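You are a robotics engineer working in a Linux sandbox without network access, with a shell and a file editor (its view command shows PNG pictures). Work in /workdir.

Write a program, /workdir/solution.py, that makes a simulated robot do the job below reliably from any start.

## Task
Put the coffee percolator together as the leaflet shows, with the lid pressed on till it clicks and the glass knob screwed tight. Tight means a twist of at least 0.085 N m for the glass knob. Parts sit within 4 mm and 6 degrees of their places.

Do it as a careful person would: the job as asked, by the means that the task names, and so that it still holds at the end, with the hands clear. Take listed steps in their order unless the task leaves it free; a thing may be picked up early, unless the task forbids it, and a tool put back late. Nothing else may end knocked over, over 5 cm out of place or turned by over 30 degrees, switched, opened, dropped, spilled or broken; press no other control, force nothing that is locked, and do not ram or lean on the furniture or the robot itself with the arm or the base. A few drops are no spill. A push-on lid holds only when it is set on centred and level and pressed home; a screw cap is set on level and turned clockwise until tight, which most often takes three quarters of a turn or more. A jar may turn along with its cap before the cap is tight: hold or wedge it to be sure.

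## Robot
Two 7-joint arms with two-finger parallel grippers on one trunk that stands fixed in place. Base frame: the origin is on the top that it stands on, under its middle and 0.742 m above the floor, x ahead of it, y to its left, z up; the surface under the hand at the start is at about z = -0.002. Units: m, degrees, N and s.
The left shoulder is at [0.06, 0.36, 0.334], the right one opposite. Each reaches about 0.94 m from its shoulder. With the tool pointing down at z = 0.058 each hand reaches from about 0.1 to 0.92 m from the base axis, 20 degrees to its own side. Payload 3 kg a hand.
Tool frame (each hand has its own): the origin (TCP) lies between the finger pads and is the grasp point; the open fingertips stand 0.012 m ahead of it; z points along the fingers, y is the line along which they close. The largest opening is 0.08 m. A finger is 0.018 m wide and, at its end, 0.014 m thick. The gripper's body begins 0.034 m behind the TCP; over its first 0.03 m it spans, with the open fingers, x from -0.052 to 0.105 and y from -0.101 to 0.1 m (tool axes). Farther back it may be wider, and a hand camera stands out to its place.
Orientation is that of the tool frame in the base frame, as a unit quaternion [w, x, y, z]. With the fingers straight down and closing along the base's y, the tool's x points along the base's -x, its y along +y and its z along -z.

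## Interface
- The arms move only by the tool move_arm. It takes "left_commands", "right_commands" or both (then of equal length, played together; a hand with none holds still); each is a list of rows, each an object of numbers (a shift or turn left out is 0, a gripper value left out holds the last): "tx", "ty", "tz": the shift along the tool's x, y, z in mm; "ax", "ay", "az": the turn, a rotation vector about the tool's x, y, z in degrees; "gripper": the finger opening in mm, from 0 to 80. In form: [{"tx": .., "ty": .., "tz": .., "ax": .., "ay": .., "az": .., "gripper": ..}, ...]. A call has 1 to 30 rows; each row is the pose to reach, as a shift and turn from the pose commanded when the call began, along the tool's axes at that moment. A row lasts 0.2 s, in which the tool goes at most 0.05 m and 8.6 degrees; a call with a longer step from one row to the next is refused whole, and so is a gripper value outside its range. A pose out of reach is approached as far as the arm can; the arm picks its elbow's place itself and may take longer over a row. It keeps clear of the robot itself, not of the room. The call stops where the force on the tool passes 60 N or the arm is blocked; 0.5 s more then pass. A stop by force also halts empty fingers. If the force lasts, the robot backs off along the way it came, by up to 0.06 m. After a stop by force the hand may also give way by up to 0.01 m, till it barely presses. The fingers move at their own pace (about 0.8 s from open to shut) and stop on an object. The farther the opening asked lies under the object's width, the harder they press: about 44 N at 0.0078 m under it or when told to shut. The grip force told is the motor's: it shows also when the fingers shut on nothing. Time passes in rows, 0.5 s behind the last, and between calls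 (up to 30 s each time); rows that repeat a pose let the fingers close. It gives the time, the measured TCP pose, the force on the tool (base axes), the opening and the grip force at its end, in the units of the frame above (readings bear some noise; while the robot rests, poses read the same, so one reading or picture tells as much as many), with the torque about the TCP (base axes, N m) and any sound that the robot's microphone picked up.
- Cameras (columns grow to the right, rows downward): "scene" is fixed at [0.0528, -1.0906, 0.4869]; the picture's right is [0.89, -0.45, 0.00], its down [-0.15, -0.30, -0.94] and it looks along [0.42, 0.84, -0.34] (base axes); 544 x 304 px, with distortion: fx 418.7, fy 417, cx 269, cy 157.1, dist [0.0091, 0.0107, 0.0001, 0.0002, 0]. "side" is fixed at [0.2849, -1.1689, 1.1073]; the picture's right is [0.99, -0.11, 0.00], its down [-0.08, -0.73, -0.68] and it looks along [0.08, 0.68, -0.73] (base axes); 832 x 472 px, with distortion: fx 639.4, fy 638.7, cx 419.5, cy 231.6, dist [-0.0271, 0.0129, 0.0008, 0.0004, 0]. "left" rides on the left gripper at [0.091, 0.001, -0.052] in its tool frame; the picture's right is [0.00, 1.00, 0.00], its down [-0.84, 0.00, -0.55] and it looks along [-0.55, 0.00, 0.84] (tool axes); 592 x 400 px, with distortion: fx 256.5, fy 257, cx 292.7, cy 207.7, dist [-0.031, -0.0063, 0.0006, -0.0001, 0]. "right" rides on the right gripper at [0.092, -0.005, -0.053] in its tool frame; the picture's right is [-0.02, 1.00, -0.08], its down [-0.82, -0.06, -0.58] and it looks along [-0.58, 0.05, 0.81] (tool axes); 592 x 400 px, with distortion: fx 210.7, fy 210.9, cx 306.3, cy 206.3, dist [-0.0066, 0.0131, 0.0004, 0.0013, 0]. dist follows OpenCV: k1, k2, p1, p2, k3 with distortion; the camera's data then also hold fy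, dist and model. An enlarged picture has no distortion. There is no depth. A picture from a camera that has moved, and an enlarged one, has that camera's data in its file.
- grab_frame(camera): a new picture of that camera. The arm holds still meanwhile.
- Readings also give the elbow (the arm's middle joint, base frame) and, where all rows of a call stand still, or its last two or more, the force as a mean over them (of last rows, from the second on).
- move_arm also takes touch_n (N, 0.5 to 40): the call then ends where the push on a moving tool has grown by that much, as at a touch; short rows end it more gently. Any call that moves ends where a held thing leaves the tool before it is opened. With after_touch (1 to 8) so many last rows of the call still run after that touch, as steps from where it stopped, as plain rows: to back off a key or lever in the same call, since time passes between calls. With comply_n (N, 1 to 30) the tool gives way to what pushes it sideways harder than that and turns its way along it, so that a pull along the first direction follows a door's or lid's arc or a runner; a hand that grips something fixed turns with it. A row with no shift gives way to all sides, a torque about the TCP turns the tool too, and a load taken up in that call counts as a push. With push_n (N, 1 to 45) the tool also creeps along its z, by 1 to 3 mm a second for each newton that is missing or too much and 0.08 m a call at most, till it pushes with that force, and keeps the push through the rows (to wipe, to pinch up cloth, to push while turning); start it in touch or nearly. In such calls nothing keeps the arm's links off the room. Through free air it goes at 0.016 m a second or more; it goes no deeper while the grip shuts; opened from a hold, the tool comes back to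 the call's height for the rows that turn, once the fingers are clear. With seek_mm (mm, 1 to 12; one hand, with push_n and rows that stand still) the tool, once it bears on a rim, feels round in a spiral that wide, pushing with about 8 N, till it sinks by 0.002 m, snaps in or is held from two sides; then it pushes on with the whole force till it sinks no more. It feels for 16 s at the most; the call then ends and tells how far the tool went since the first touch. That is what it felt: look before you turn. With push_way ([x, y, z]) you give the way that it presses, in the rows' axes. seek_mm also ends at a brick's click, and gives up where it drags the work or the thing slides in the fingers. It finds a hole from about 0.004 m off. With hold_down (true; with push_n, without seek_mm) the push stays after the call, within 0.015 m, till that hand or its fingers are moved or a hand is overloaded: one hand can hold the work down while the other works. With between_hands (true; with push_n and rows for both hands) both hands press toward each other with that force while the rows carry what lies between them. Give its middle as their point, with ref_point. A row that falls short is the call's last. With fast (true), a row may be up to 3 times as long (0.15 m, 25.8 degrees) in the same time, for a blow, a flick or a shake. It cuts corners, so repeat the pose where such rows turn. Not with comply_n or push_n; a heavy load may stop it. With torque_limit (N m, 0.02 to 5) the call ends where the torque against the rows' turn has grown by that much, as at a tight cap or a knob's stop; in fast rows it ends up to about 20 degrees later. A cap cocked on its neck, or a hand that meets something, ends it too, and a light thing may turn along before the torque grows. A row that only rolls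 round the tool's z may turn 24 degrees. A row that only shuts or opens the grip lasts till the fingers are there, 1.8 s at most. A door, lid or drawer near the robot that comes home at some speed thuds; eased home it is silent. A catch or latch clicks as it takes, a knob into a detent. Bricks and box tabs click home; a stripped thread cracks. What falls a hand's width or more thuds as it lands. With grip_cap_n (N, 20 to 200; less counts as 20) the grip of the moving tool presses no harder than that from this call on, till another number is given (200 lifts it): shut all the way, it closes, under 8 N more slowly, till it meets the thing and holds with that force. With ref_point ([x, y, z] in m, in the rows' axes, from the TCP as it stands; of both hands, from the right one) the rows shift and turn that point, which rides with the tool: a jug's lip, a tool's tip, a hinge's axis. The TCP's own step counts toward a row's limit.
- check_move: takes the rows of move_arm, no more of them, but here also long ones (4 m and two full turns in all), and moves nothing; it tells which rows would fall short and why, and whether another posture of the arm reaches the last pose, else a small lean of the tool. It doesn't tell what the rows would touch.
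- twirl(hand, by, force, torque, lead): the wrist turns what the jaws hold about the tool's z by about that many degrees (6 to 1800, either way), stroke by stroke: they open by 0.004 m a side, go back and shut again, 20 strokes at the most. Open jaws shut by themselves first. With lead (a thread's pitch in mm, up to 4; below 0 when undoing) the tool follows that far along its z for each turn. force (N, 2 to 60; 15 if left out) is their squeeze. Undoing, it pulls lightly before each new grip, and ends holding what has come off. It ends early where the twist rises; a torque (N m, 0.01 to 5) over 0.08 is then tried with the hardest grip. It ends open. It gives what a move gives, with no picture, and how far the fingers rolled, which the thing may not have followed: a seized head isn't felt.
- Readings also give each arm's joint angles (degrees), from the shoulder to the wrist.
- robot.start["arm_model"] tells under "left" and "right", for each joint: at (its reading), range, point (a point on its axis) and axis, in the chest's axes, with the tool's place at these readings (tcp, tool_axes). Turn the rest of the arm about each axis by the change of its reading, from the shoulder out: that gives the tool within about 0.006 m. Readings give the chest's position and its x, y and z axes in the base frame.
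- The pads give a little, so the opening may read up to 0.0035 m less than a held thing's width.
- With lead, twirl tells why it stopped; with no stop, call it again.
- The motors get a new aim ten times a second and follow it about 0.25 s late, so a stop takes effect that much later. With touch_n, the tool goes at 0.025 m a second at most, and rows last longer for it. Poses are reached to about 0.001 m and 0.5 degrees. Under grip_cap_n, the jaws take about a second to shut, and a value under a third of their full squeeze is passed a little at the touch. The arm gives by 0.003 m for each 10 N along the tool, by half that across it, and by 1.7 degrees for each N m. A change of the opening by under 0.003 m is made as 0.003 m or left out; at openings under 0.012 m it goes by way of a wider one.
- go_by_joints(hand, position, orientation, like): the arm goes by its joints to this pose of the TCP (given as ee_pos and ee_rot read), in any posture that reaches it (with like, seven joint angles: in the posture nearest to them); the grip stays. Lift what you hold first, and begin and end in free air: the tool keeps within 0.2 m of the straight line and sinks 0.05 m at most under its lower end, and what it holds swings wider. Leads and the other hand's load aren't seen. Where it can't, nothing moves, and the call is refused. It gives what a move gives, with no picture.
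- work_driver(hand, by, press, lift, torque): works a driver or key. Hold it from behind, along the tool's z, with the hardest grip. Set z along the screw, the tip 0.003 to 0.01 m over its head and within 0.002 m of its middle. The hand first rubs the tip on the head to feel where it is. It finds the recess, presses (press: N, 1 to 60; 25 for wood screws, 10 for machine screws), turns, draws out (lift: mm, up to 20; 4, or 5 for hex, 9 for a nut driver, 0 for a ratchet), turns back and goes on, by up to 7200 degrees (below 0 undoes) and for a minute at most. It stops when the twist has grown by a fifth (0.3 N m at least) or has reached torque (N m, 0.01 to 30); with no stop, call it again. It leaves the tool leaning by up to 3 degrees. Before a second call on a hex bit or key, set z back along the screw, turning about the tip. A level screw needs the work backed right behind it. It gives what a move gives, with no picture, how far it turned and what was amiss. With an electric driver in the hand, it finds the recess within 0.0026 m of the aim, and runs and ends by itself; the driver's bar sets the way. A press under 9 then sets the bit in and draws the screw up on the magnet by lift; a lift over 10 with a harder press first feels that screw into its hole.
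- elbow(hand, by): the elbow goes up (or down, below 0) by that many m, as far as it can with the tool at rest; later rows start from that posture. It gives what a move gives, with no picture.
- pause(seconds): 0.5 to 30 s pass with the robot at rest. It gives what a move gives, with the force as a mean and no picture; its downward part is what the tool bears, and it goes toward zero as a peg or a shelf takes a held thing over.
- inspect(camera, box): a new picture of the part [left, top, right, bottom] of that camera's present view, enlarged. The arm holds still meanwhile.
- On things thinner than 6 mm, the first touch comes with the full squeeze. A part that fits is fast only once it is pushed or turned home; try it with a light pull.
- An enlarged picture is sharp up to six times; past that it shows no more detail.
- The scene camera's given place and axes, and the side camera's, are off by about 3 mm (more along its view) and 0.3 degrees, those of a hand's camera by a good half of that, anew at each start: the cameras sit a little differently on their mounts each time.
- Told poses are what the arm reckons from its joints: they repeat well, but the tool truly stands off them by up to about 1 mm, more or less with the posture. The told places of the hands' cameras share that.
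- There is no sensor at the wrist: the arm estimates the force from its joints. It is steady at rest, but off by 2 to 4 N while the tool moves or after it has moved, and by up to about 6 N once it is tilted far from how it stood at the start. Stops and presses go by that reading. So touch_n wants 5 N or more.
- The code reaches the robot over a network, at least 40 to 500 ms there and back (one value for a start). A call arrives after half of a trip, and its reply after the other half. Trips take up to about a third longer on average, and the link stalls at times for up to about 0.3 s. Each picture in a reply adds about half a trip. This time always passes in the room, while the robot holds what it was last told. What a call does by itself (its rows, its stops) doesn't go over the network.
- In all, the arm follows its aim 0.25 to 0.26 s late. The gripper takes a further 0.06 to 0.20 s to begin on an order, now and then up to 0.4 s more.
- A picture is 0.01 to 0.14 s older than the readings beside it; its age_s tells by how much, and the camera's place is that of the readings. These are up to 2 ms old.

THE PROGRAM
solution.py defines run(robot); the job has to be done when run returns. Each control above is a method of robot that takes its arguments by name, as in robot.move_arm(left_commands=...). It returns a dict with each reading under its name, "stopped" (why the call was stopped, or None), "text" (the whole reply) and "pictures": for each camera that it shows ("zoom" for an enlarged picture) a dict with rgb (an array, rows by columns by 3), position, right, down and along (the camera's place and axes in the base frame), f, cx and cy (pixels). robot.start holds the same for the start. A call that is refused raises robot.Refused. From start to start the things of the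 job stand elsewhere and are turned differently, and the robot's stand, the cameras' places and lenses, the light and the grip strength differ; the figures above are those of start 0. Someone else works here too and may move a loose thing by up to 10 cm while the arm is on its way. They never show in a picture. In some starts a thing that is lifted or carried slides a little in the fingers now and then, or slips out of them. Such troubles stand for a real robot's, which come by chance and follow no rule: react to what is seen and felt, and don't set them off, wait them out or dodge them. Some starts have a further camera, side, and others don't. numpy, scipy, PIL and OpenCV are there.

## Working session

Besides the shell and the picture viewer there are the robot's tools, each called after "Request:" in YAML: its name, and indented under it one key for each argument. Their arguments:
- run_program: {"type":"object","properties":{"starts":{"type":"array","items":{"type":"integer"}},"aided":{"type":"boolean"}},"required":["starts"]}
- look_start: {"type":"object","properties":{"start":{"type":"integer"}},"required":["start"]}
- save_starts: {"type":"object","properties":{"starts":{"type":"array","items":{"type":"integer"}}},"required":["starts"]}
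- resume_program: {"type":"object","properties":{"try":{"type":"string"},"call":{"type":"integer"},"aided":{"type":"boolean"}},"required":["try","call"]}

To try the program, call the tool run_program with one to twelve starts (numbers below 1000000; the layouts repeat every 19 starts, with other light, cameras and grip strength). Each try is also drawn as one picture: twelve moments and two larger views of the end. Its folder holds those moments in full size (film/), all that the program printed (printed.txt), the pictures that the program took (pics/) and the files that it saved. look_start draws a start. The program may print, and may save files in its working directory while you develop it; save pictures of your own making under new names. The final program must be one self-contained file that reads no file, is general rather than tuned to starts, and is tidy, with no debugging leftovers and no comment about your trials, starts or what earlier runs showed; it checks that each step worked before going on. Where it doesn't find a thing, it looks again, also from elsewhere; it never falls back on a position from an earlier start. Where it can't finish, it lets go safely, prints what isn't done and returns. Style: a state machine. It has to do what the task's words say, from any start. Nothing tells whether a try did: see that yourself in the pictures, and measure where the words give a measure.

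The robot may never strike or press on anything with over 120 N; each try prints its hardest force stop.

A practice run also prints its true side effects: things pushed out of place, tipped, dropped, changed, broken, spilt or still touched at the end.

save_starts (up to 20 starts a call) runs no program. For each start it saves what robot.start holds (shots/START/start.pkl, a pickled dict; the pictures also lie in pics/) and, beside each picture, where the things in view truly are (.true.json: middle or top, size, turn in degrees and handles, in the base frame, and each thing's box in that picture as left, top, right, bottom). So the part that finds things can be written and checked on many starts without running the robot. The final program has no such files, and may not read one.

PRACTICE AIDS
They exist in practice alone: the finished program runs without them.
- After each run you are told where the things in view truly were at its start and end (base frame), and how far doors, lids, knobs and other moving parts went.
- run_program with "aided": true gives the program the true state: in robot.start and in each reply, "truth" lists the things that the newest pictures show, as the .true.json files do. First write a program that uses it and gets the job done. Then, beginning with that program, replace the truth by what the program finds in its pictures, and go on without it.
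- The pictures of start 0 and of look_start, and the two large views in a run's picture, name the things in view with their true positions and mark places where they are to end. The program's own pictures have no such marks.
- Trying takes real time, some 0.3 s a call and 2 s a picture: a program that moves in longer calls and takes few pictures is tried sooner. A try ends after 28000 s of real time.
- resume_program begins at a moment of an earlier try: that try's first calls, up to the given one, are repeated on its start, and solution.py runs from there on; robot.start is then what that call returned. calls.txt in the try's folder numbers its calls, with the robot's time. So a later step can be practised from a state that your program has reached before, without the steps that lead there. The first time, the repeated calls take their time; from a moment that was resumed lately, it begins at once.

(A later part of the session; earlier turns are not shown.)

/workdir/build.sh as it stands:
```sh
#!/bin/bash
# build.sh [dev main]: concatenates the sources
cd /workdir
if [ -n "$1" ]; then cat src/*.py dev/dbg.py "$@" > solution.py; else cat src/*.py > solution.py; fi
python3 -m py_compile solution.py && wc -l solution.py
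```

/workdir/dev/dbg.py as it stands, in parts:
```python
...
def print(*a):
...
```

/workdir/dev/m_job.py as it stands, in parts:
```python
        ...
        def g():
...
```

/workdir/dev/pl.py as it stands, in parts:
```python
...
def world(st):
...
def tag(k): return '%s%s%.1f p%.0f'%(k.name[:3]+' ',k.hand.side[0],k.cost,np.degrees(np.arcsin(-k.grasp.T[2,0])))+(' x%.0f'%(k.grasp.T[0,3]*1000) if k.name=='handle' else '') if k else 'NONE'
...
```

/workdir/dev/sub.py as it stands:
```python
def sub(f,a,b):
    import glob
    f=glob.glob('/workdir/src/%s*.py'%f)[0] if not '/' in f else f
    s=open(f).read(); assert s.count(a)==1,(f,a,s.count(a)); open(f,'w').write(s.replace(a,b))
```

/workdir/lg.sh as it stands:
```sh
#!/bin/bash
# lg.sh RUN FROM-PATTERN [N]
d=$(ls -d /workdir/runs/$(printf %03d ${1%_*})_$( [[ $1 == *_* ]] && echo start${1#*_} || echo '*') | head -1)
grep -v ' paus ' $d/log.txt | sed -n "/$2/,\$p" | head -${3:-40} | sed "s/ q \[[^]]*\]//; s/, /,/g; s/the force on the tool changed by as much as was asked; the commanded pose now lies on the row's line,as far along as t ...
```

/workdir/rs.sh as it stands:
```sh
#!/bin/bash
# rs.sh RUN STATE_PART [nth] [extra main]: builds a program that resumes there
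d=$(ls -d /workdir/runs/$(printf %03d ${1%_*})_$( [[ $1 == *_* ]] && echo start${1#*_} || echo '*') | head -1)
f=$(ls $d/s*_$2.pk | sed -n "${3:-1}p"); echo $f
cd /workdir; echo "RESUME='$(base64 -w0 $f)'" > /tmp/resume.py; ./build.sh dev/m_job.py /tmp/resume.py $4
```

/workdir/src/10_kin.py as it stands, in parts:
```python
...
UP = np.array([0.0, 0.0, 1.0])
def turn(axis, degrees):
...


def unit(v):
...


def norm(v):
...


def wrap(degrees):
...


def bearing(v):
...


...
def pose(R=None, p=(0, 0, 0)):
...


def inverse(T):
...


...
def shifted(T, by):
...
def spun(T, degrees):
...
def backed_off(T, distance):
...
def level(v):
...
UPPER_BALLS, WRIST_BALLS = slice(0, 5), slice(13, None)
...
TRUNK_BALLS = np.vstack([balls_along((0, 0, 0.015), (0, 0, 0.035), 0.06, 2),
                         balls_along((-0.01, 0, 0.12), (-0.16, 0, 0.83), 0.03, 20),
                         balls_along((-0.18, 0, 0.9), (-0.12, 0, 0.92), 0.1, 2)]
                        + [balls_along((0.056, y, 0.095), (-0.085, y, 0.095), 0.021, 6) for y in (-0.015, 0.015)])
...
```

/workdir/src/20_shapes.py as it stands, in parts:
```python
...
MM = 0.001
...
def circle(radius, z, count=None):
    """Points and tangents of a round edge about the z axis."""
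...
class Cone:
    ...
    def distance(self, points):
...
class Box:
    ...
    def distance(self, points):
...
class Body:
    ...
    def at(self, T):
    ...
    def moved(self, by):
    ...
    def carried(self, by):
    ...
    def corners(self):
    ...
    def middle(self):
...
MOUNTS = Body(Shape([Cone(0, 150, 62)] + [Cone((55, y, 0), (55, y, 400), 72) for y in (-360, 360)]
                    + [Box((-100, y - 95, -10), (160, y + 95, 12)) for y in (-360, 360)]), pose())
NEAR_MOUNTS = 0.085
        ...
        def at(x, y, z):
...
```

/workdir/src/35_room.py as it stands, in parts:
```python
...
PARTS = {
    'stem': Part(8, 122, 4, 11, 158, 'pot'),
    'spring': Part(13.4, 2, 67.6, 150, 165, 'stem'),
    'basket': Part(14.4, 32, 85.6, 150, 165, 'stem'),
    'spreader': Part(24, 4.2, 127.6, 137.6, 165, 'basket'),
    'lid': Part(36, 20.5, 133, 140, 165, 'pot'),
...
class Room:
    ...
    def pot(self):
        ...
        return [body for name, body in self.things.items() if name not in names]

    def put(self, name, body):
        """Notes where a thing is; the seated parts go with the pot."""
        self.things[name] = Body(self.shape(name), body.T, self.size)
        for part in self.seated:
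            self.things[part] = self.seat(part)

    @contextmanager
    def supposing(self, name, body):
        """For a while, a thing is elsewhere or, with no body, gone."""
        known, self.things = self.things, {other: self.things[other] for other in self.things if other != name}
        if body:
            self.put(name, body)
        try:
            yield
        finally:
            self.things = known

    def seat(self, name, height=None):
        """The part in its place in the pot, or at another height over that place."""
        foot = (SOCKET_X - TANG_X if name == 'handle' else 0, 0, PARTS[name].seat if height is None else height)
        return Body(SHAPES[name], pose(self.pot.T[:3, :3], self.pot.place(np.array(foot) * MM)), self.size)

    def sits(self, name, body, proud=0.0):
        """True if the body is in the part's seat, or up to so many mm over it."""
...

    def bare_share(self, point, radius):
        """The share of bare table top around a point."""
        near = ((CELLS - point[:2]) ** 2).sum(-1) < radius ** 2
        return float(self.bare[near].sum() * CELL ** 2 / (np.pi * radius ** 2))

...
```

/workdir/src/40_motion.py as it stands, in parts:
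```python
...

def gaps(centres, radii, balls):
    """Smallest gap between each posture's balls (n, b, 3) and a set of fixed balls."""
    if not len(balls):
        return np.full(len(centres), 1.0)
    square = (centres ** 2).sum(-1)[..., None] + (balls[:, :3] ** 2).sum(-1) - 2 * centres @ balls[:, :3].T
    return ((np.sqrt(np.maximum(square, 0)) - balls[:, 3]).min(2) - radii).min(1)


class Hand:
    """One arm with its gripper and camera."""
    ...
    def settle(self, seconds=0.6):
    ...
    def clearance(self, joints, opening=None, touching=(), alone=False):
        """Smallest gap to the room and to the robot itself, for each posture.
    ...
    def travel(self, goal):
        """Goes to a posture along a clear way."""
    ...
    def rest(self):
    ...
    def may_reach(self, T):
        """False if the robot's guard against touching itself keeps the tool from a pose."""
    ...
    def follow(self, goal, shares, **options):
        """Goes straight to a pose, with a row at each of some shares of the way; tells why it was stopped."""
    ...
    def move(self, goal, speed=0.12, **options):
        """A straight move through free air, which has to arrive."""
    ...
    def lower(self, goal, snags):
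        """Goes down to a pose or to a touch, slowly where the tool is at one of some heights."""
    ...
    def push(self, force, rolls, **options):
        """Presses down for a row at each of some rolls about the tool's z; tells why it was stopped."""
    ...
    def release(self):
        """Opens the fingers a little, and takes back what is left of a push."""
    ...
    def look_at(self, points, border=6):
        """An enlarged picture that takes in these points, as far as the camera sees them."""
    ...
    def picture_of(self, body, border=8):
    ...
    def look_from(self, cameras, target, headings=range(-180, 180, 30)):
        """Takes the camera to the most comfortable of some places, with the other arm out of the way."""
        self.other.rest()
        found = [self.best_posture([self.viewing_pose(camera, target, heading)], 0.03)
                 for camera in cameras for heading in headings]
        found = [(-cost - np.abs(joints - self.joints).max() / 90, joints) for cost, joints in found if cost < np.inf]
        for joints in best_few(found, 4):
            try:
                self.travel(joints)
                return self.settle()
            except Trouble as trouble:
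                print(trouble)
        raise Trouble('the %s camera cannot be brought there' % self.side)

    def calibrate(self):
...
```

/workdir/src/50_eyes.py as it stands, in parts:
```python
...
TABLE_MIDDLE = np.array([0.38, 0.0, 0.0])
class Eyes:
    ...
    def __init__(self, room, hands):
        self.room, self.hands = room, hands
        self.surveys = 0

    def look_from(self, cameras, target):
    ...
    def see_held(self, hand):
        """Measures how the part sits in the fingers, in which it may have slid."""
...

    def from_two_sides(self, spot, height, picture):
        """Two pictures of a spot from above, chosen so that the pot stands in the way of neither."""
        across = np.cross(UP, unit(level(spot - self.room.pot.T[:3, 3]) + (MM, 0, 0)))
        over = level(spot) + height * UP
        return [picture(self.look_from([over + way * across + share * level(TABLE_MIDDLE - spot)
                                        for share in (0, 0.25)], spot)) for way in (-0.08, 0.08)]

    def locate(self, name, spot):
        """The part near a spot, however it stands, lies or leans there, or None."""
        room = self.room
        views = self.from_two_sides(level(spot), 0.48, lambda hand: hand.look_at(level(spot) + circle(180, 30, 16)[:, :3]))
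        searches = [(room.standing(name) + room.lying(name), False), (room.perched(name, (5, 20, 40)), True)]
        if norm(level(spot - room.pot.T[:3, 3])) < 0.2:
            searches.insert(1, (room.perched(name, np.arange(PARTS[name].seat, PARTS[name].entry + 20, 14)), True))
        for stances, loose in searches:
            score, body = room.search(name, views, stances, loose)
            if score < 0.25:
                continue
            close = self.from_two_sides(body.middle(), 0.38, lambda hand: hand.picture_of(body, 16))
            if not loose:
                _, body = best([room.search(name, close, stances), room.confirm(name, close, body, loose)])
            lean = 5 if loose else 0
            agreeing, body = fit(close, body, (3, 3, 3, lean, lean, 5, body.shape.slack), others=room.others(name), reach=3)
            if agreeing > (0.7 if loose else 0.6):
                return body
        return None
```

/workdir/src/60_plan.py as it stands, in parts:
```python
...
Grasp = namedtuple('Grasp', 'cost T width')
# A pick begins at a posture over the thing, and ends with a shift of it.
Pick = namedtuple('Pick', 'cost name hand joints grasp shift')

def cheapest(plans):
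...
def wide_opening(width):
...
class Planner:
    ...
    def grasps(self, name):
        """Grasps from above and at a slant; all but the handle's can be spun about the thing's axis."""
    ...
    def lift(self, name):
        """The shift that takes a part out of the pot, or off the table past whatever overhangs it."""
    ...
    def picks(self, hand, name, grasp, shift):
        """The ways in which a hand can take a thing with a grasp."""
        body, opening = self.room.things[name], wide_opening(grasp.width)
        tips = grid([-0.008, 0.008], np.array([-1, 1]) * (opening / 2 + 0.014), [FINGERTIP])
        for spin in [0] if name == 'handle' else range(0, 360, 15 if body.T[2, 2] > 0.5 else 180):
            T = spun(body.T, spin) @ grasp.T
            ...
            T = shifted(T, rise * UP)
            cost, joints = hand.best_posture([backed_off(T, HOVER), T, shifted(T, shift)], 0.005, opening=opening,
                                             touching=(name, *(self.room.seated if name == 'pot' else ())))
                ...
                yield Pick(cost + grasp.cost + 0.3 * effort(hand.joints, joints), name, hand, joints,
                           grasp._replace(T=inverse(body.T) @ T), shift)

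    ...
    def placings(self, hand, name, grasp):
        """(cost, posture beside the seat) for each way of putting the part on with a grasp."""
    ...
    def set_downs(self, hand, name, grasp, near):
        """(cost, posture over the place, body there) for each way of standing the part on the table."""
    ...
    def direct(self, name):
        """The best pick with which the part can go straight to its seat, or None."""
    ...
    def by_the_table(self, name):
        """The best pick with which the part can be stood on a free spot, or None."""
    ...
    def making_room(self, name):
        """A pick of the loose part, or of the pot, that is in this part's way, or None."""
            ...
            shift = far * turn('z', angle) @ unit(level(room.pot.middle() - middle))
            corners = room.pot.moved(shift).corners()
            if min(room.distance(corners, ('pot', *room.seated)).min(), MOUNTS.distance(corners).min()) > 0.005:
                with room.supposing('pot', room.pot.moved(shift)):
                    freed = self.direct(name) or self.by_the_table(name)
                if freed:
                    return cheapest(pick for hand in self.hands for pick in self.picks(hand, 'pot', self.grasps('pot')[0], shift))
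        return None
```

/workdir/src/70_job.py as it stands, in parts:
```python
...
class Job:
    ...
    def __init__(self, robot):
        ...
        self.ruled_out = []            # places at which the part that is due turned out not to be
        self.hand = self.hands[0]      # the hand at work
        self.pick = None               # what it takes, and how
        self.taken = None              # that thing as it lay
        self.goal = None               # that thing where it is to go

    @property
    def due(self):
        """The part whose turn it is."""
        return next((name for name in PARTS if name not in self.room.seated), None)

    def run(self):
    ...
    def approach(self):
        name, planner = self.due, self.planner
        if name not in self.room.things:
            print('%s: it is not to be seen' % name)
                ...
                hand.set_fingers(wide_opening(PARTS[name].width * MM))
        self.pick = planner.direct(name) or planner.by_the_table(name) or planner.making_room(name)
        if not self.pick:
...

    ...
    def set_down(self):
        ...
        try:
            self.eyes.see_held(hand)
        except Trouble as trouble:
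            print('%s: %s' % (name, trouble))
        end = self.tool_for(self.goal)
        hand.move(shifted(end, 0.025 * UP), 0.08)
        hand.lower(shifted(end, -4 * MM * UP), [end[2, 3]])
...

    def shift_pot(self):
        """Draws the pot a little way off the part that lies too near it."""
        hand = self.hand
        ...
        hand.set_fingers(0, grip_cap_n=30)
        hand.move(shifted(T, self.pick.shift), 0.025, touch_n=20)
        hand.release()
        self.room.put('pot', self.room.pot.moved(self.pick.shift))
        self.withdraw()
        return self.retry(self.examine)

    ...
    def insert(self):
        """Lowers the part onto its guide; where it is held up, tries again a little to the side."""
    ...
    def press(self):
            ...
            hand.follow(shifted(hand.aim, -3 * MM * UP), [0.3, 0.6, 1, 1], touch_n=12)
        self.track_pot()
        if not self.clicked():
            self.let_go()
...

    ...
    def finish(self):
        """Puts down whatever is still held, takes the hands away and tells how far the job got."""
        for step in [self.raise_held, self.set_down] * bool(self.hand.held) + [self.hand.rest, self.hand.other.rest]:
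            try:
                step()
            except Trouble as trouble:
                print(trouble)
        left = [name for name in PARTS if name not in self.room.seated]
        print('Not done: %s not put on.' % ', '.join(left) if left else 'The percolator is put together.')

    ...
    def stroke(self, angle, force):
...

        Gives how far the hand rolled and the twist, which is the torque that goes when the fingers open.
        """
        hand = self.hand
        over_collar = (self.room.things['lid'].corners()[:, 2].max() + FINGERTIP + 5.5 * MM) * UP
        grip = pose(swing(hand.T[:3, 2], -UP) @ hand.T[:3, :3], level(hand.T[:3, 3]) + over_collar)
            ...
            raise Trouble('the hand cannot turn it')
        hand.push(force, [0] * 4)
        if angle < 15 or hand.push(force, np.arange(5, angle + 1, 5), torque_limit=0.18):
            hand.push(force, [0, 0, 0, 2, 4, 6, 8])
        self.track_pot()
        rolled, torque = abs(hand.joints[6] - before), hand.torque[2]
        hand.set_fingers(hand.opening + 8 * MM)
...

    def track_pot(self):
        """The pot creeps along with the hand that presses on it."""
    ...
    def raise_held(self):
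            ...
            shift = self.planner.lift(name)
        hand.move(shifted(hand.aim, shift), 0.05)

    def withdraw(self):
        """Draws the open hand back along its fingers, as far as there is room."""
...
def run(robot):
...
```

```bash
cd /workdir && python3 - <<'E'
import sys; sys.path.insert(0,'dev')
from sub import sub
sub('40','''    def clearance(self, joints, opening=None, touching=(), alone=False):
        """Smallest gap to the room and to the robot itself, for each posture.

        The fingers and their load may touch the things named, and then the table too.
        Alone means that the other arm will have gone to rest.
        """''','''    def clearance(self, joints, opening=None, touching=(), alone=False, guard=GUARD):
        """Two rows of smallest gaps, for each posture: to the room, and (counted threefold) to the robot's guard.

        The fingers and their load may touch the things named, and then the table too.
        Alone means that the other arm will have gone to rest.
        """''')
sub('40','''        return np.min([gaps(centres, radii, np.vstack([other, self.other.chain.pedestal, TRUNK_BALLS])),
                       gaps(wrist, radii[WRIST_BALLS], self.chain.pedestal),
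                       (folded.min(2) - radii[WRIST_BALLS]).min(1),
                       (self.room.distance(centres[:, moving]) - radii[moving]).min(1),
                       (self.room.distance(centres[:, carried], touching) - radii[carried]).min(1)], axis=0)
''','''        to_robot = np.min([gaps(centres, radii, np.vstack([other, self.other.chain.pedestal])) - guard,
                           gaps(wrist, radii[WRIST_BALLS], self.chain.pedestal) - 1.4 * guard,
                           gaps(centres, radii, TRUNK_BALLS) - 0.5 * guard,
                           (folded.min(2) - radii[WRIST_BALLS]).min(1) - 0.5 * guard], axis=0)
        to_room = np.minimum((self.room.distance(centres[:, moving]) - radii[moving]).min(1),
                             (self.room.distance(centres[:, carried], touching) - radii[carried]).min(1))
        return np.array([to_room, 3 * to_robot])
''')
sub('40','''    GIVE = 0.43 * MM ''','''    GUARD = 0.027                      # the distance that the robot keeps between its arms
    GIVE = 0.43 * MM ''')
sub('40','clear = clear.reshape(len(poses), -1).min(0)','clear = clear.reshape(-1, len(batch)).min(0)')
sub('40','np.minimum(clear[0] + run, clear[-1] + run[::-1])','np.minimum(clear[:, :1] + run, clear[:, -1:] + run[::-1])')
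sub('40','self.clearance(via)[0] < 0.035','self.clearance(via).min() < 0.035')
sub('40',"clear = self.clearance(joints, touching=('pot', *PARTS))","clear = self.clearance(joints, touching=('pot', *PARTS)).min(0)")
sub('40','''        if MOUNTS.distance([T[:3, 3]])[0] > NEAR_MOUNTS:
            return True
''','')
sub('60','''        """The ways in which a hand can take a thing with a grasp."""
        body, opening = self.room.things[name], wide_opening(grasp.width)
''','''        """The ways in which a hand can take a thing with a grasp. Close to its mounts, the robot itself is asked."""
        body, opening = self.room.things[name], wide_opening(grasp.width)
        cramped, touching = near_mounts(body), (name, *(self.room.seated if name == 'pot' else ()))
''')
sub('60','''0.005, opening=opening,
                                             touching=(name, *(self.room.seated if name == 'pot' else ())))
            if cost < np.inf and hand.may_reach(backed_off(T, -2 * MM)):''','''0.005,
                                             opening=opening, touching=touching, guard=0 if cramped else hand.GUARD)
            if cost < np.inf and (not cramped or hand.may_reach(backed_off(T, -2 * MM))):''')
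sub('20','''NEAR_MOUNTS = 0.085
''','''

def near_mounts(body):
    return MOUNTS.distance(body.corners()).min() < 0.07
''')
sub('70','MOUNTS.distance(self.room.things[name].corners()).min() < NEAR_MOUNTS','near_mounts(self.room.things[name])')
E
cd dev && (python3 pl.py 0 1 2 3 4 5 6 7 8 9 > /tmp/a.txt & python3 pl.py 10 11 12 13 14 15 16 17 18 > /tmp/b.txt; wait; cat /tmp/a.txt /tmp/b.txt); python3 - <<'E'
from pl import *
for s in range(19):
    room,P=world(s); print(s,[(n,round(MOUNTS.distance(b.corners()).min()*1000)) for n,b in room.things.items() if MOUNTS.distance(b.corners()).min()<0.11],end=' ')
E
```

```text
0 ste l1.9 p-0|spr l2.0 p-0|bas r3.5 p-0|spr r2.3 p-0|lid l1.0 p-0|kno l2.0 p-0|han r4.0 p15 x-20 t5
1 ste l9.8 p30|spr l5.1 p-15|bas r4.5 p-0|spr l4.6 p-15|lid l4.9 p-22|kno r1.9 p-0|TABLE han r0.9 p-0 x-21 t10
2 ste l2.2 p-0|spr l3.3 p-0|bas l3.4 p-0|spr l1.3 p-0|lid r4.0 p15|kno r1.9 p-0|han l6.0 p-30 x-22 t8
3 ste l5.5 p-15|spr l2.2 p-0|bas r5.2 p-15|spr l1.7 p-0|lid l1.7 p-0|kno l3.0 p-0|han l4.3 p15 x-22 t7
4 ste l2.9 p-0|spr l2.7 p-0|bas r5.6 p15|spr r2.5 p-0|lid l4.6 p15|han l3.7 p15 x-20 t6
5 ste l2.0 p-0|spr l2.8 p-0|bas r2.4 p-0|spr l1.2 p-0|lid r2.0 p-0|kno l1.6 p-0|han l4.2 p22 x-22 t5
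6 ste l2.4 p-0|spr l3.9 p-15|bas l2.7 p-0|spr l1.7 p-0|lid l1.6 p-0|kno l4.3 p15|TABLE han r5.7 p-75 x-21 t7
7 ste l2.4 p-0|spr r4.6 p-15|bas l2.7 p-0|spr l1.8 p-0|lid l1.0 p-0|kno l2.4 p-0|han r6.4 p15 x-21 t7
8 ste l2.7 p-0|spr l2.5 p-0|bas l4.3 p-0|spr l1.0 p-0|lid l1.7 p-0|kno l4.9 p15|han l5.3 p15 x-21 t7
9 ste r1.9 p-0|spr r2.3 p-0|bas r4.4 p-15|spr l1.8 p-0|lid l1.3 p-0|han l5.4 p-0 x0 t6
10 ste l2.1 p-0|spr r3.0 p-0|bas l4.3 p-0|spr l1.1 p-0|lid l1.8 p-0|kno r3.5 p-0|TABLE han l4.1 p-22 x-16 t7
11 ste r7.0 p22|spr l2.7 p-0|bas l2.8 p-0|spr l1.4 p-0|lid l1.0 p-0|kno l3.0 p-0|han r6.7 p-45 x-22 t8
12 ste r2.5 p-0|spr r3.0 p-0|bas r2.3 p-0|spr r5.3 p15|lid r1.1 p-0|kno l2.9 p-0|han l7.3 p-30 x0 t8
13 ste r3.7 p-0|spr l2.4 p-0|bas r3.0 p-0|spr l1.1 p-0|lid l1.4 p-0|kno l1.8 p-0|TABLE han l3.7 p15 x-15 t5
14 ste l1.6 p-0|spr r2.4 p-0|bas l2.5 p-0|spr l1.1 p-0|lid r0.8 p-0|kno r1.6 p-0|han r7.8 p45 x-22 t4
15 ste l2.3 p-0|spr l2.4 p-0|bas l2.5 p-0|spr r2.0 p-0|lid r1.9 p-0|kno l1.9 p-0|han l6.3 p15 x-21 t7
16 ste r2.3 p-0|spring ROOM pot l0.4 p-0 0.025|bas r3.3 p-0|spr l0.8 p-0|lid l1.3 p-0|kno l1.7 p-0|han r4.8 p-30 x-21 t27
17 ste r1.9 p-0|spr l2.4 p-0|bas r2.2 p-0|spr l1.2 p-0|lid r0.9 p-0|kno r1.5 p-0|han r6.4 p22 x-21 t8
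18 ste l1.9 p-0|spr l2.2 p-0|bas l2.9 p-0|spr l1.5 p-0|lid r1.7 p-0|kno l2.0 p-0|han l4.1 p22 x-21 t4
0 [('basket', 64), ('spreader', 98)] 1 [('pot', 89), ('stem', 51), ('basket', 38)] 2 [('basket', 88), ('lid', -9)] 3 [('basket', 3)] 4 [('stem', 95), ('basket', 19), ('spreader', 108), ('lid', 98)] 5 [('handle', 69), ('lid', 47)] 6 [('spring', 62), ('handle', -4), ('block', 65)] 7 [('spring', 30), ('knob', 75)] 8 [('spring', 53), ('knob', 35)] 9 [('basket', 17), ('block', 47)] 10 [('basket', 33), ('lid', 76)] 11 [('pot', 68), ('stem', 75), ('block', 104)] 12 [('spreader', 98), ('handle', 24)] 13 [('stem', 46), ('handle', -8)] 14 [('handle', 52)] 15 [] 16 [('basket', 43)] 17 [('spring', 91)] 18 [('basket', 18)] 
```

```bash
cd /workdir && python3 - <<'E'
import sys; sys.path.insert(0,'dev')
from sub import sub
sub('60','''    def picks(self, hand, name, grasp, shift):
        """The ways in which a hand can take a thing with a grasp. Close to its mounts, the robot itself is asked."""
        body, opening = self.room.things[name], wide_opening(grasp.width)
        cramped, touching = near_mounts(body), (name, *(self.room.seated if name == 'pot' else ()))
''','''    def picks(self, hand, name, grasp, shift, guard=Hand.GUARD):
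        """The ways in which a hand can take a thing with a grasp."""
        body, opening = self.room.things[name], wide_opening(grasp.width)
        touching = (name, *(self.room.seated if name == 'pot' else ()))
''')
sub('60','''guard=0 if cramped else hand.GUARD)
            if cost < np.inf and (not cramped or hand.may_reach(backed_off(T, -2 * MM))):''','''guard=guard)
            if cost < np.inf:''')
sub('60','''        """The best pick with which the part can be stood on a free spot, or None."""
        shift, near = self.lift(name), self.room.things[name].middle()
        picks = [pick for grasp in self.grasps(name) for hand in self.hands for pick in self.picks(hand, name, grasp, shift)]
        return next((pick for pick in sorted(picks, key=lambda pick: pick.cost)[:20]
                     if any(self.set_downs(pick.hand, name, pick.grasp, near))), None)
''','''        """The best pick with which the part can be stood on a free spot, or None.

        Where every pick comes close to the robot's mounts, the robot is asked which of them it allows.
        """
        shift, body = self.lift(name), self.room.things[name]
        for guard in (Hand.GUARD, 0)[:1 + near_mounts(body)]:
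            picks = [pick for grasp in self.grasps(name) for hand in self.hands
                     for pick in self.picks(hand, name, grasp, shift, guard)]
            allowed = (pick for pick in sorted(picks, key=lambda pick: pick.cost)
                       if guard or pick.hand.may_reach(backed_off(body.T @ pick.grasp.T, -2 * MM)))
            for pick in islice(allowed, 20):
                if any(self.set_downs(pick.hand, name, pick.grasp, body.middle())):
                    return pick
        return None
''')
sub('00','from functools import cached_property\n','from functools import cached_property\nfrom itertools import islice\n')
sub('20',"return MOUNTS.distance(body.corners()).min() < 0.07","return bool(MOUNTS.distance(body.corners()).min() < 0.06)")
E
cd dev; cat > pl3.py <<'E'
from pl import *
# handle coverage over pot yaw
for st in map(int,sys.argv[1:]):
    room,P=world(st); out=[]; t0=time.process_time()
    room.seated=list(PARTS)[:6]; room.put('pot',room.pot); p0=room.pot
    for yaw in range(0,360,30):
        room.put('pot',p0.at(pose(turn('z',yaw),p0.T[:3,3])))
        k=P.direct('handle')
        if k: out.append('%s%.0f'%(k.hand.side[0],k.cost)); continue
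        c=[(g.cost+c,g) for g in P.grasps('handle') for h in P.hands for c,j in P.placings(h,'handle',g)]
        out.append('T%d/%.0f'%(len(c),min([x[0] for x in c],default=99)))
    print(st,(p0.T[:2,3]*1000).round(),' '.join(out),'t%.0f'%(time.process_time()-t0),flush=True)
E
(python3 pl3.py 0 1 2 3 4 5 6 7 8 9 > /tmp/a.txt & python3 pl3.py 10 11 12 13 14 15 16 17 18 > /tmp/b.txt; wait; cat /tmp/a.txt /tmp/b.txt);(python3 pl.py 1 2 3 4 6 7 > /tmp/a.txt & python3 pl.py 8 9 10 12 13 18 > /tmp/b.txt; wait; cat /tmp/a.txt /tmp/b.txt)
```

```text
0 [ 273. -101.] r3 r4 r4 r5 r5 r6 r9 r8 r8 r10 r5 r4 t22
1 [289. 216.] r3 r4 r4 r7 T0/99 T0/99 T0/99 r7 r4 r4 r3 r3 t33
2 [300. -43.] l4 r4 r4 r5 r6 r6 l7 l6 l6 l5 l4 l4 t27
3 [276. -83.] l4 r4 r4 l5 r5 l6 l6 l7 l5 l4 l4 l4 t23
4 [285.  28.] l4 l4 r5 r5 r7 r5 r6 l5 l5 l4 l3 l3 t17
5 [365. -38.] l4 l4 l3 l4 l4 l4 l4 l6 l6 l5 l4 l4 t10
6 [ 311. -148.] T56/2 T88/2 T88/2 T88/2 T72/2 T47/2 T26/2 T8/3 T5/3 T17/2 T64/2 T53/2 t65
7 [ 281. -137.] r5 r5 r5 r7 r6 r7 r15 T2/4 T2/4 r15 r5 r4 t40
8 [ 246. -124.] l4 l4 l6 l5 T62/2 l5 l6 l7 l8 l6 l5 l5 t33
9 [368. -66.] l5 l5 l6 l6 l5 l5 l5 l5 l5 l5 l5 l5 t23
10 [293. -83.] T66/2 T88/2 T88/2 T87/2 T56/2 T60/2 T27/2 T17/3 T20/3 T41/2 T70/2 T52/2 t89
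11 [ 273. -240.] l5 l5 l4 r5 l5 T1/6 T0/99 T0/99 T0/99 r9 r6 r5 t36
12 [258.  95.] l5 l6 l8 r12 l12 T6/4 r12 l8 l7 l7 l6 l6 t24
13 [333.  19.] T64/2 T83/2 T78/2 T85/2 T47/3 T56/2 T55/2 T80/3 T50/3 T88/2 T83/2 T64/2 t72
14 [553. -66.] T9/2 r12 r9 r6 r6 r6 r8 r9 r8 r6 r7 r12 t13
15 [216. -44.] l5 l5 l6 l6 l6 l6 l5 l7 l6 l5 l5 l5 t38
16 [438. -72.] r5 T48/2 l5 r5 r5 r6 l7 l6 l6 r5 r5 r5 t28
17 [433.  32.] r5 l5 l5 l5 l4 l4 l4 l5 l6 r6 r6 r5 t32
18 [383. -66.] l5 l4 l4 l4 l4 l4 l5 l6 l6 l5 l4 l5 t18
1 ste l9.8 p30|spr l5.1 p-15|bas l5.8 p15|spr l4.6 p-15|lid l4.9 p-22|kno r1.9 p-0|TABLE han r0.9 p-0 x-21 t12
2 ste l2.2 p-0|spr l3.3 p-0|bas l3.4 p-0|spr l1.3 p-0|lid r4.6 p15|kno r1.9 p-0|han l6.0 p-30 x-22 t8
3 ste l5.5 p-15|spr l2.2 p-0|bas r5.5 p15|spr l1.7 p-0|lid l1.7 p-0|kno l3.0 p-0|han l4.3 p15 x-22 t8
4 ste l2.9 p-0|spr l2.7 p-0|bas r7.9 p30|spr r2.5 p-0|lid l4.6 p15|han l3.7 p15 x-20 t7
6 ste l2.4 p-0|spr l4.0 p-15|bas l2.7 p-0|spr l1.7 p-0|lid l1.6 p-0|kno l4.3 p15|TABLE han r5.7 p-75 x-21 t6
7 ste l2.4 p-0|spr r5.1 p-15|bas l2.7 p-0|spr l1.8 p-0|lid l1.0 p-0|kno l2.4 p-0|han r6.4 p15 x-21 t8
8 ste l2.7 p-0|spr l4.8 p-15|bas l4.3 p-0|spr l1.0 p-0|lid l1.7 p-0|kno l7.1 p-30|han l5.3 p15 x-21 t9
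9 ste r1.9 p-0|spr r2.3 p-0|bas r4.5 p15|spr l1.8 p-0|lid l1.3 p-0|han l5.4 p-0 x0 t7
10 ste l2.1 p-0|spr r3.0 p-0|bas r4.9 p15|spr l1.1 p-0|lid l1.8 p-0|kno r3.5 p-0|TABLE han l4.1 p-22 x-16 t8
12 ste r2.5 p-0|spr r3.0 p-0|bas r2.3 p-0|spr r5.3 p15|lid r1.1 p-0|kno l2.9 p-0|han l9.1 p-22 x0 t8
13 ste r5.3 p15|spr l2.4 p-0|bas r3.0 p-0|spr l1.1 p-0|lid l1.4 p-0|kno l1.8 p-0|TABLE han l4.5 p30 x-15 t6
18 ste l1.9 p-0|spr l2.2 p-0|bas l4.7 p15|spr l1.5 p-0|lid r1.7 p-0|kno l2.0 p-0|han l4.1 p22 x-21 t5
```

```bash
cd /workdir && ls runs | tr '\n' ' '; ls runs/031*/ | head -20; W=200 ./lg.sh 28_10 "== screw" 75
```

```text
002_start0 003_start0 004_start0 005_start1 005_start6 006_start1 006_start6 007_start0 008_start0 009_start15 009_start17 009_start3 009_start5 010_start3 011_start12 011_start15 011_start17 011_start5 011_start9 012_start5 013_start5 014_start3 014_start5 015_start3 015_start5 016_start3 017_start3 018_start3 019_start3 020_start3 021_start3 022_start3 023_start3 023_start5 024_start3 024_start5 025_start5 026_start5 027_start10 027_start12 027_start16 027_start6 028_start10 028_start12 028_start16 028_start6 029_start6 030_start6 031_start6 calls.txt
chk.pkl
film
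film.png
log.txt
pics
printed.txt
solution.py
== screw knob call 224
225 move r t 329.6 [0.2938,-0.0841,0.1848] F [-1.9,0.0,1.4] Mz 0.1 op 0.0455 0.1 
226 move r t 334.1 [0.2939,-0.0841,0.1802] F [0.5,-1.4,0.3] Mz 0.01 op 0.0455 0.1 
227 move r t 335.1 [0.294,-0.0841,0.1801] F [0.4,-1.5,0.2] Mz 0.01 op 0.0339 41.1 {'grip_cap_n': 200} 
228 move r t 336.7 [0.2942,-0.0836,0.1801] F [0.6,-3.4,9.5] Mz 0.09 op 0.0339 40.9 {'push_n': 12.0,'push_way': [2.7170005422850414e-15,-1.3945663448267712e-15,1.0]} 
229 move r t 342.9 [0.2944,-0.0829,0.1786] F [-2.0,-1.9,10.5] Mz 0.07 op 0.0339 41.0 {'push_n': 12.0,'push_way': [2.7170005422850414e-15,-1.3945663448267712e-15,1.0],'torque_limit': 0.18} 
230 move r t 345.0 [0.2942,-0.083,0.1786] F [-2.0,-0.4,1.1] Mz 0.06 op 0.0418 0.1 
 screw 133 0.01 12.0 178.6
231 move r t 345.9 [0.2938,-0.0844,0.1799] F [-2.2,1.0,1.3] Mz -0.07 op 0.0418 0.1 
232 move r t 350.1 [0.2942,-0.0827,0.1801] F [-1.4,-0.5,0.0] Mz -0.03 op 0.0418 0.0 
233 move r t 351.9 [0.2944,-0.0828,0.1801] F [-1.4,-0.4,0.1] Mz -0.03 op 0.0339 41.4 {'grip_cap_n': 200} 
234 move r t 353.4 [0.2947,-0.0824,0.1801] F [-3.7,-3.5,13.1] Mz -0.03 op 0.0339 41.5 {'push_n': np.float64(13.327),'push_way': [8.067299629600044e-15,-4.5058066853983784e-14,1.0]} 
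235 move r t 354.5 [0.2947,-0.0826,0.1801] F [-1.9,-1.8,2.6] Mz -0.02 op 0.0339 41.5 {'push_n': np.float64(13.327),'push_way': [8.067299629600044e-15,-4.5058066853983784e-14,1.0],'torque_limit': 0.18}
236 move r t 356.6 [0.2952,-0.0817,0.18] F [-1.9,-2.5,13.8] Mz -0.07 op 0.0339 41.6 {'push_n': np.float64(13.327),'push_way': [0.0009615278898061056,-0.0017531392086485543,0.9999980009815185]} 
237 move r t 358.6 [0.2951,-0.0817,0.18] F [-1.9,0.3,0.8] Mz -0.06 op 0.0418 0.0 
 screw 143 -0.01 13.3 180.0
238 move r t 359.5 [0.2945,-0.0821,0.1806] F [-1.3,-0.3,0.5] Mz -0.07 op 0.0418 0.0 
239 move r t 360.6 [0.295,-0.0817,0.1803] F [-0.7,-0.3,0.6] Mz 0.0 op 0.0418 0.1 
240 move r t 362.2 [0.295,-0.0817,0.1803] F [-1.4,-0.1,0.3] Mz 0.02 op 0.0334 40.5 {'grip_cap_n': 200} 
241 move r t 363.7 [0.2954,-0.0813,0.1805] F [-2.7,-3.3,13.0] Mz 0.0 op 0.0334 40.7 {'push_n': np.float64(13.43),'push_way': [-2.5357579747767307e-15,-2.7704697024625847e-14,1.0]} 
242 move r t 368.2 [0.2958,-0.0816,0.18] F [-1.9,-2.0,0.7] Mz 0.03 op 0.0334 40.3 {'push_n': np.float64(13.43),'push_way': [-2.5357579747767307e-15,-2.7704697024625847e-14,1.0],'torque_limit': 0.18} [
243 move r t 370.3 [0.2962,-0.0811,0.1799] F [0.1,-4.4,11.4] Mz 0.03 op 0.0334 40.9 {'push_n': np.float64(13.43),'push_way': [-0.001969552911489092,-0.0020295392945801306,0.9999960009077941]} 
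244 move r t 371.8 [0.296,-0.0811,0.1798] F [-0.7,-1.3,-1.1] Mz 0.12 op 0.0414 0.1 
 screw 210 -0.09 13.4 179.8
245 move r t 372.7 [0.296,-0.0811,0.1799] F [-0.6,-1.3,-1.0] Mz 0.13 op 0.0414 0.0 
246 move r t 375.2 [0.296,-0.0812,0.1804] F [-0.5,-0.7,-0.3] Mz -0.12 op 0.0414 0.2 
247 move r t 376.3 [0.296,-0.0812,0.1803] F [-0.7,-0.7,-0.2] Mz -0.06 op 0.0334 41.4 {'grip_cap_n': 200} 
248 move r t 377.8 [0.2964,-0.0806,0.1803] F [-1.9,-3.1,12.3] Mz -0.06 op 0.0334 41.1 {'push_n': np.float64(14.097),'push_way': [7.661888435256449e-16,-1.2632024673915966e-14,0.9999999999999999]} 
249 move r t 378.9 [0.2962,-0.0803,0.18] F [-1.4,-1.5,1.5] Mz 0.04 op 0.0334 41.1 {'push_n': np.float64(14.097),'push_way': [7.661888435256449e-16,-1.2632024673915966e-14,0.9999999999999999],'torque_l
250 move r t 381.0 [0.2967,-0.0795,0.18] F [-3.5,-3.2,14.4] Mz 0.03 op 0.0334 41.8 {'push_n': np.float64(14.097),'push_way': [-0.0017352469028441661,-0.0009935687911446435,0.9999980008676237]} 
251 move r t 383.0 [0.2967,-0.0797,0.18] F [-1.9,-0.8,-1.1] Mz 0.01 op 0.0416 0.1 
 screw 221 0.02 14.1 180.0
252 move r t 384.0 [0.2959,-0.0803,0.1806] F [-1.4,-1.2,-1.7] Mz -0.03 op 0.0416 0.0 
253 move r t 385.2 [0.297,-0.0799,0.1802] F [-1.4,0.6,-0.2] Mz 0.06 op 0.0416 0.1 
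254 move r t 386.3 [0.2971,-0.0801,0.1802] F [-1.7,0.5,-0.1] Mz 0.12 op 0.0339 41.2 {'grip_cap_n': 200} 
255 move r t 387.8 [0.2977,-0.0792,0.1804] F [-2.5,-2.1,12.8] Mz 0.01 op 0.0339 40.5 {'push_n': np.float64(14.209),'push_way': [-2.1585495549660734e-14,-1.866377278839376e-14,1.0000000000000002]} 
256 move r t 396.9 [0.298,-0.0789,0.1791] F [-3.0,-0.7,12.7] Mz 0.04 op 0.0339 40.6 {'push_n': np.float64(14.209),'push_way': [-2.1585495549660734e-14,-1.866377278839376e-14,1.0000000000000002],'torqu
257 move r t 398.4 [0.2978,-0.079,0.1791] F [-0.3,-0.5,0.4] Mz -0.05 op 0.0418 0.0 
 screw 354 0.09 14.2 179.1
258 move r t 399.3 [0.2968,-0.0795,0.1803] F [-1.5,-1.3,-0.4] Mz 0.02 op 0.0418 0.0 
259 move r t 400.2 [0.2981,-0.0797,0.1803] F [-1.5,-0.8,-0.5] Mz 0.24 op 0.0418 0.0 
260 move r t 401.8 [0.2981,-0.0796,0.1802] F [-1.5,-0.8,-0.6] Mz 0.24 op 0.0337 40.8 {'grip_cap_n': 200} 
261 move r t 403.3 [0.299,-0.0789,0.1798] F [-4.4,-4.2,17.3] Mz 0.15 op 0.0337 41.0 {'push_n': np.float64(17.209),'push_way': [-1.853921523171747e-14,1.380015289986608e-14,0.9999999999999997]} 
262 move r t 405.4 [0.2991,-0.0779,0.1802] F [-1.0,-1.6,14.5] Mz 0.07 op 0.0337 40.9 {'push_n': np.float64(17.209),'push_way': [-1.853921523171747e-14,1.380015289986608e-14,0.9999999999999997]} 
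263 move r t 406.9 [0.299,-0.0782,0.1801] F [-1.5,-0.8,1.6] Mz 0.1 op 0.0418 0.1 
 screw 362 -0.03 17.2 180.1
264 move r t 407.8 [0.2979,-0.0795,0.1807] F [-1.1,0.3,-0.8] Mz 0.06 op 0.0418 0.0 
265 move r t 410.9 [0.2994,-0.0781,0.1803] F [-1.8,0.0,0.2] Mz -0.04 op 0.0418 0.2 
266 move r t 412.5 [0.2995,-0.0782,0.1803] F [-2.2,-0.5,0.6] Mz -0.1 op 0.0337 41.0 {'grip_cap_n': 200} 
267 move r t 414.0 [0.3002,-0.0772,0.1803] F [-4.0,-4.2,18.0] Mz 0.02 op 0.0337 40.5 {'push_n': np.float64(17.209),'push_way': [-3.0284862435330044e-14,2.7383305870396016e-14,0.9999999999999999]} 
268 move r t 421.9 [0.3003,-0.0769,0.1791] F [-2.9,1.3,16.5] Mz 0.05 op 0.0337 40.8 {'push_n': np.float64(17.209),'push_way': [-3.0284862435330044e-14,2.7383305870396016e-14,0.9999999999999999],'torqu
269 move r t 423.9 [0.3002,-0.0769,0.1791] F [-1.0,0.0,0.3] Mz -0.01 op 0.0416 0.0 
 screw 495 0.06 17.2 179.1
270 move r t 424.8 [0.2995,-0.0779,0.1792] F [-1.3,-1.0,-0.7] Mz -0.02 op 0.0416 0.1 
271 move r t 425.7 [0.3004,-0.0772,0.1803] F [-2.6,-0.5,-0.2] Mz -0.13 op 0.0416 0.0 
272 move r t 427.5 [0.3003,-0.0773,0.1802] F [-2.3,-0.2,-0.1] Mz -0.09 op 0.0334 41.0 {'grip_cap_n': 200} 
273 move r t 429.0 [0.301,-0.0764,0.18] F [-4.0,-3.8,17.9] Mz 0.05 op 0.0334 40.9 {'push_n': np.float64(17.209),'push_way': [2.0379143855346996e-14,-8.021448719563968e-15,1.0]} 
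274 move r t 433.1 [0.3008,-0.0754,0.1793] F [-2.4,1.6,17.7] Mz 0.06 op 0.0334 41.1 {'push_n': np.float64(17.209),'push_way': [2.0379143855346996e-14,-8.021448719563968e-15,1.0],'torque_limit': 0.18} 
275 move r t 434.7 [0.3006,-0.0755,0.1792] F [-0.4,-0.6,0.7] Mz -0.02 op 0.0416 0.1 
 screw 576 0.08 17.2 179.2
276 move r t 435.6 [0.2997,-0.0772,0.1801] F [-0.4,-1.1,1.1] Mz 0.0 op 0.0416 0.0 
277 move r t 436.5 [0.3004,-0.0755,0.18] F [-2.5,-1.4,0.6] Mz 0.01 op 0.0416 0.1 
278 move r t 437.6 [0.3005,-0.0755,0.1798] F [-1.2,-1.2,1.2] Mz 0.0 op 0.0334 40.6 {'grip_cap_n': 200} 
279 move r t 439.1 [0.3013,-0.0747,0.1795] F [-4.9,-4.9,20.4] Mz 0.05 op 0.0334 40.8 {'push_n': np.float64(20.209),'push_way': [-3.84155675443574e-15,-1.11825283843442e-14,1.0000000000000002]} 
280 move r t 441.2 [0.3015,-0.0745,0.1795] F [-2.8,-4.6,19.3] Mz 0.03 op 0.0334 41.7 {'push_n': np.float64(20.209),'push_way': [-3.84155675443574e-15,-1.11825283843442e-14,1.0000000000000002]} 
281 move r t 442.7 [0.3014,-0.0745,0.1794] F [-1.0,-1.5,0.3] Mz -0.14 op 0.0416 0.1 
 screw 583 0.17 20.2 179.4
282 move r t 443.6 [0.3006,-0.0752,0.181] F [-0.6,-0.6,0.8] Mz -0.14 op 0.0416 0.0 
283 move r t 444.7 [0.3013,-0.0747,0.1797] F [-0.3,-0.9,-0.5] Mz 0.11 op 0.0416 0.1 
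284 move r t 445.8 [0.3013,-0.0748,0.1807] F [-0.7,-0.9,-1.0] Mz 0.0 op 0.0328 40.6 {'grip_cap_n': 200} 
285 move r t 447.3 [0.3023,-0.0735,0.1806] F [-5.3,-5.5,23.5] Mz 0.01 op 0.0328 40.7 {'push_n': np.float64(23.209),'push_way': [-1.1222360710238412e-16,1.1537880503943757e-15,1.0]} 
286 move r t 449.4 [0.3027,-0.0733,0.1805] F [-7.0,-1.9,22.5] Mz 0.02 op 0.0328 40.6 {'push_n': np.float64(23.209),'push_way': [-1.1222360710238412e-16,1.1537880503943757e-15,1.0]} 
287 move r t 451.4 [0.3028,-0.0733,0.1805] F [-0.4,0.8,-0.6] Mz 0.13 op 0.0407 0.0 
 screw 591 -0.11 23.2 180.5
288 move r t 452.4 [0.3016,-0.0745,0.1822] F [-0.2,-1.9,-0.9] Mz 0.01 op 0.0407 0.0 
```

```bash
cd /workdir && python3 - <<'E'
import sys; sys.path.insert(0,'dev')
from sub import sub
sub('40','''def gaps(centres''','''@contextmanager
def tolerated():
    """A trouble within this block is only reported."""
    try:
        yield
    except Trouble as trouble:
        print(trouble)


def gaps(centres''')
sub('40','''            try:
                self.travel(joints)
                return self.settle()
            except Trouble as trouble:
                print(trouble)
''','''            with tolerated():
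                self.travel(joints)
                return self.settle()
''')
sub('70','''        try:
            self.eyes.see_held(hand)
        except Trouble as trouble:
            print('%s: %s' % (name, trouble))
''','''        with tolerated():
            self.eyes.see_held(hand)
''')
sub('70','''        for step in [self.raise_held, self.set_down] * bool(self.hand.held) + [self.hand.rest, self.hand.other.rest]:
            try:
                step()
            except Trouble as trouble:
                print(trouble)
''','''        hand = self.hand
        for step in (self.raise_held, self.set_down, hand.rest, self.set_down, self.lower_held):
            if hand.held:
                with tolerated():
                    step()
        for step in [self.let_go] * bool(self.due) + [hand.rest, hand.other.rest]:
            with tolerated():
                step()
''')
sub('70','''        hand.move(shifted(hand.aim, shift), 0.05)

''','''        hand.follow(shifted(hand.aim, shift), np.linspace(0.1, 1, 10))

    def lower_held(self):
        hand = self.hand
        drop = hand.held.carried(hand.T).corners()[:, 2].min() - self.room.table
        hand.lower(shifted(hand.aim, -drop * UP), [])

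''')
sub('70','''        Gives how far the hand rolled and the twist, which is the torque that goes when the fingers open.
        """
        hand = self.hand
''','''        The pot creeps a little under each push, so it is drawn back to its place first.
        Gives how far the hand rolled and the twist, which is the torque that goes when the fingers open.
        """
        hand = self.hand
''')
sub('70','''        hand.push(force, [0] * 4)
        if angle < 15''','''        hand.follow(shifted(hand.aim, level((self.room.pot.T - hand.aim)[:3, 3])), [0.5, 1])
        hand.push(force, [0] * 4)
        if angle < 15''')
sub('70','''        self.track_pot()
        rolled, torque''','''        rolled, torque''')
# turning the pot
sub('60','''# A pick begins at a posture over the thing, and ends with a shift of it.
Pick = namedtuple('Pick', 'cost name hand joints grasp shift')''','''# A pick begins at a posture over the thing, and ends with a shift of it and a roll about the tool's z.
Pick = namedtuple('Pick', 'cost name hand joints grasp shift roll', defaults=[0])''')
sub('60','def picks(self, hand, name, grasp, shift, guard=Hand.GUARD):','def picks(self, hand, name, grasp, shift, guard=Hand.GUARD, roll=0):')
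sub('60','T, shifted(T, shift)], 0.005,','T, spun(shifted(T, shift), roll)], 0.005,')
sub('60','grasp._replace(T=inverse(body.T) @ T), shift)','grasp._replace(T=inverse(body.T) @ T), shift, roll)')
sub('60','''            corners = room.pot.moved(shift).corners()
            if min(room.distance(corners, ('pot', *room.seated)).min(), MOUNTS.distance(corners).min()) > 0.005:
''','''            if room.has_space_for(room.pot.moved(shift)):
''')
sub('60','''                    return cheapest(pick for hand in self.hands for pick in self.picks(hand, 'pot', self.grasps('pot')[0], shift))
        return None
''','''                    return self.pick_of_pot(shift)
        return None

    def turning_pot(self):
        """A pick that turns the pot clockwise by its knob, where its socket is hard to get at, or None."""
        room = self.room
        turned = {angle: room.pot.at(spun(room.pot.T, -angle)) for angle in range(0, 181, 15)}

        def ways(pot):
            with room.supposing('pot', pot):
                found = (way for grasp in self.grasps('handle') for hand in self.hands
                         for way in self.placings(hand, 'handle', grasp))
                return len(list(islice(found, 30)))

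        now = ways(room.pot)
        if now < 15 and all(room.has_space_for(turned[angle]) for angle in (15, 30, 45, 60)) \\
                and any(ways(turned[angle]) > 2 * now for angle in (60, 120, 180)):
            return self.pick_of_pot(np.zeros(3), 60)
        return None

    def pick_of_pot(self, shift, roll=0):
        grasp = self.grasps('pot')[0]
        return cheapest(pick for hand in self.hands for pick in self.picks(hand, 'pot', grasp, shift, roll=roll))

    def next_pick(self, name):
        """The pick that brings the part nearer to its seat, or None."""
        return (name == 'handle' and self.turning_pot()) or self.direct(name) or self.by_the_table(name) \\
            or self.making_room(name)
''')
sub('35','''    def bare_share(''','''    def has_space_for(self, pot):
        corners = pot.corners()
        return min(self.distance(corners, ('pot', *self.seated)).min(), MOUNTS.distance(corners).min()) > 5 * MM

    def bare_share(''')
sub('70','''        name, planner = self.due, self.planner
''','''        name = self.due
''')
sub('70','planner.direct(name) or planner.by_the_table(name) or planner.making_room(name)','self.planner.next_pick(name)')
sub('70','''        """Draws the pot a little way off the part that lies too near it."""''','''        """Draws the pot a little way off a part that lies too near it, or turns it."""''')
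sub('70','''        hand.move(shifted(T, self.pick.shift), 0.025, touch_n=20)
        hand.release()
        self.room.put('pot', self.room.pot.moved(self.pick.shift))
''','''        end = spun(shifted(T, self.pick.shift), self.pick.roll)
        hand.move(end, 0.025, touch_n=20)
        hand.release()
        self.room.put('pot', self.room.pot.carried(end @ inverse(T)))
''')
sub('50','''    def from_two_sides(self, spot, height, picture):
        """Two pictures of a spot from above, chosen so that the pot stands in the way of neither."""
        across = np.cross(UP, unit(level(spot - self.room.pot.T[:3, 3]) + (MM, 0, 0)))
        over = level(spot) + height * UP
        return [picture(self.look_from([over + way * across + share * level(TABLE_MIDDLE - spot)
                                        for share in (0, 0.25)], spot)) for way in (-0.08, 0.08)]
''','''    def from_two_sides(self, spot, height, aside, picture):
        """Two pictures of a spot, chosen so that the pot stands in the way of neither, and from other sides each time."""
        self.pairs += 1
        away = level(spot - self.room.pot.T[:3, 3])
        across = turn('z', bearing(away) + 90 + min(norm(away) / 0.2, 1) * wrap(140 * self.pairs) / 2)[:, 0]
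        over = level(spot) + height * UP
        return [picture(self.look_from([over + way * across + share * (level(TABLE_MIDDLE - spot) + 0.2 * UP)
                                        for share in (0, 0.25, 0.5)[:2 + (spot[0] < 0.25)]], spot)) for way in (-aside, aside)]
''')
sub('50','''        self.surveys = 0
''','''        self.surveys = self.pairs = 0
''')
sub('50','''        views = self.from_two_sides(level(spot), 0.48, lambda hand: hand.look_at(level(spot) + circle(180, 30, 16)[:, :3]))
''','''        around = level(spot) + circle(180, 30, 16)[:, :3]
        views = self.from_two_sides(level(spot), 0.48, 0.08, lambda hand: hand.look_at(around))
''')
sub('50','''            close = self.from_two_sides(body.middle(), 0.38, lambda hand: hand.picture_of(body, 16))
''','''            in_pot = norm(level(body.middle() - room.pot.middle())) < 0.05
            close = self.from_two_sides(body.middle(), *(0.38, 0.06) if in_pot else (0.34, 0.14),
                                        lambda hand: hand.picture_of(body, 16))
''')
E
cd dev; cat > pl3.py <<'E'
from pl import *
for st in map(int,sys.argv[1:]):
    room,P=world(st); out=[]; t0=time.process_time()
    room.seated=list(PARTS)[:6]; room.put('pot',room.pot); p0=room.pot
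    for yaw in range(90,301,30):
        room.put('pot',p0.at(pose(turn('z',yaw),p0.T[:3,3])))
        out.append('%d:%s'%(yaw,tag(P.turning_pot())))
    print(st,(p0.T[:2,3]*1000).round(),' '.join(out),'t%.0f'%(time.process_time()-t0),flush=True)
E
(python3 pl3.py 1 6 > /tmp/a.txt & python3 pl3.py 11 7 > /tmp/b.txt; wait; cat /tmp/a.txt /tmp/b.txt); cd ..; ./rs.sh 28_6 approach_handle 1
```

```text
1 [289. 216.] 90:pot r2.3 p-0 120:pot r2.3 p-0 150:pot r2.3 p-0 180:pot r2.3 p-0 210:pot r2.3 p-0 240:NONE 270:NONE 300:NONE t58
6 [ 311. -148.] 90:NONE 120:NONE 150:NONE 180:NONE 210:pot l2.4 p-0 240:pot l2.4 p-0 270:NONE 300:NONE t37
11 [ 273. -240.] 90:NONE 120:NONE 150:pot l2.3 p-0 180:pot l2.3 p-0 210:NONE 240:NONE 270:pot l2.3 p-0 300:NONE t48
7 [ 281. -137.] 90:NONE 120:NONE 150:NONE 180:pot l2.4 p-0 210:pot l2.4 p-0 240:pot l2.4 p-0 270:pot l2.4 p-0 300:NONE t46
/workdir/runs/028_start6/s401_approach_handle.pk
2114 solution.py
```

Request:
resume_program:
  try: "028_start6"
  call: 401
  aided: true

```text
start 6: the simulator could not run this start; take another
```

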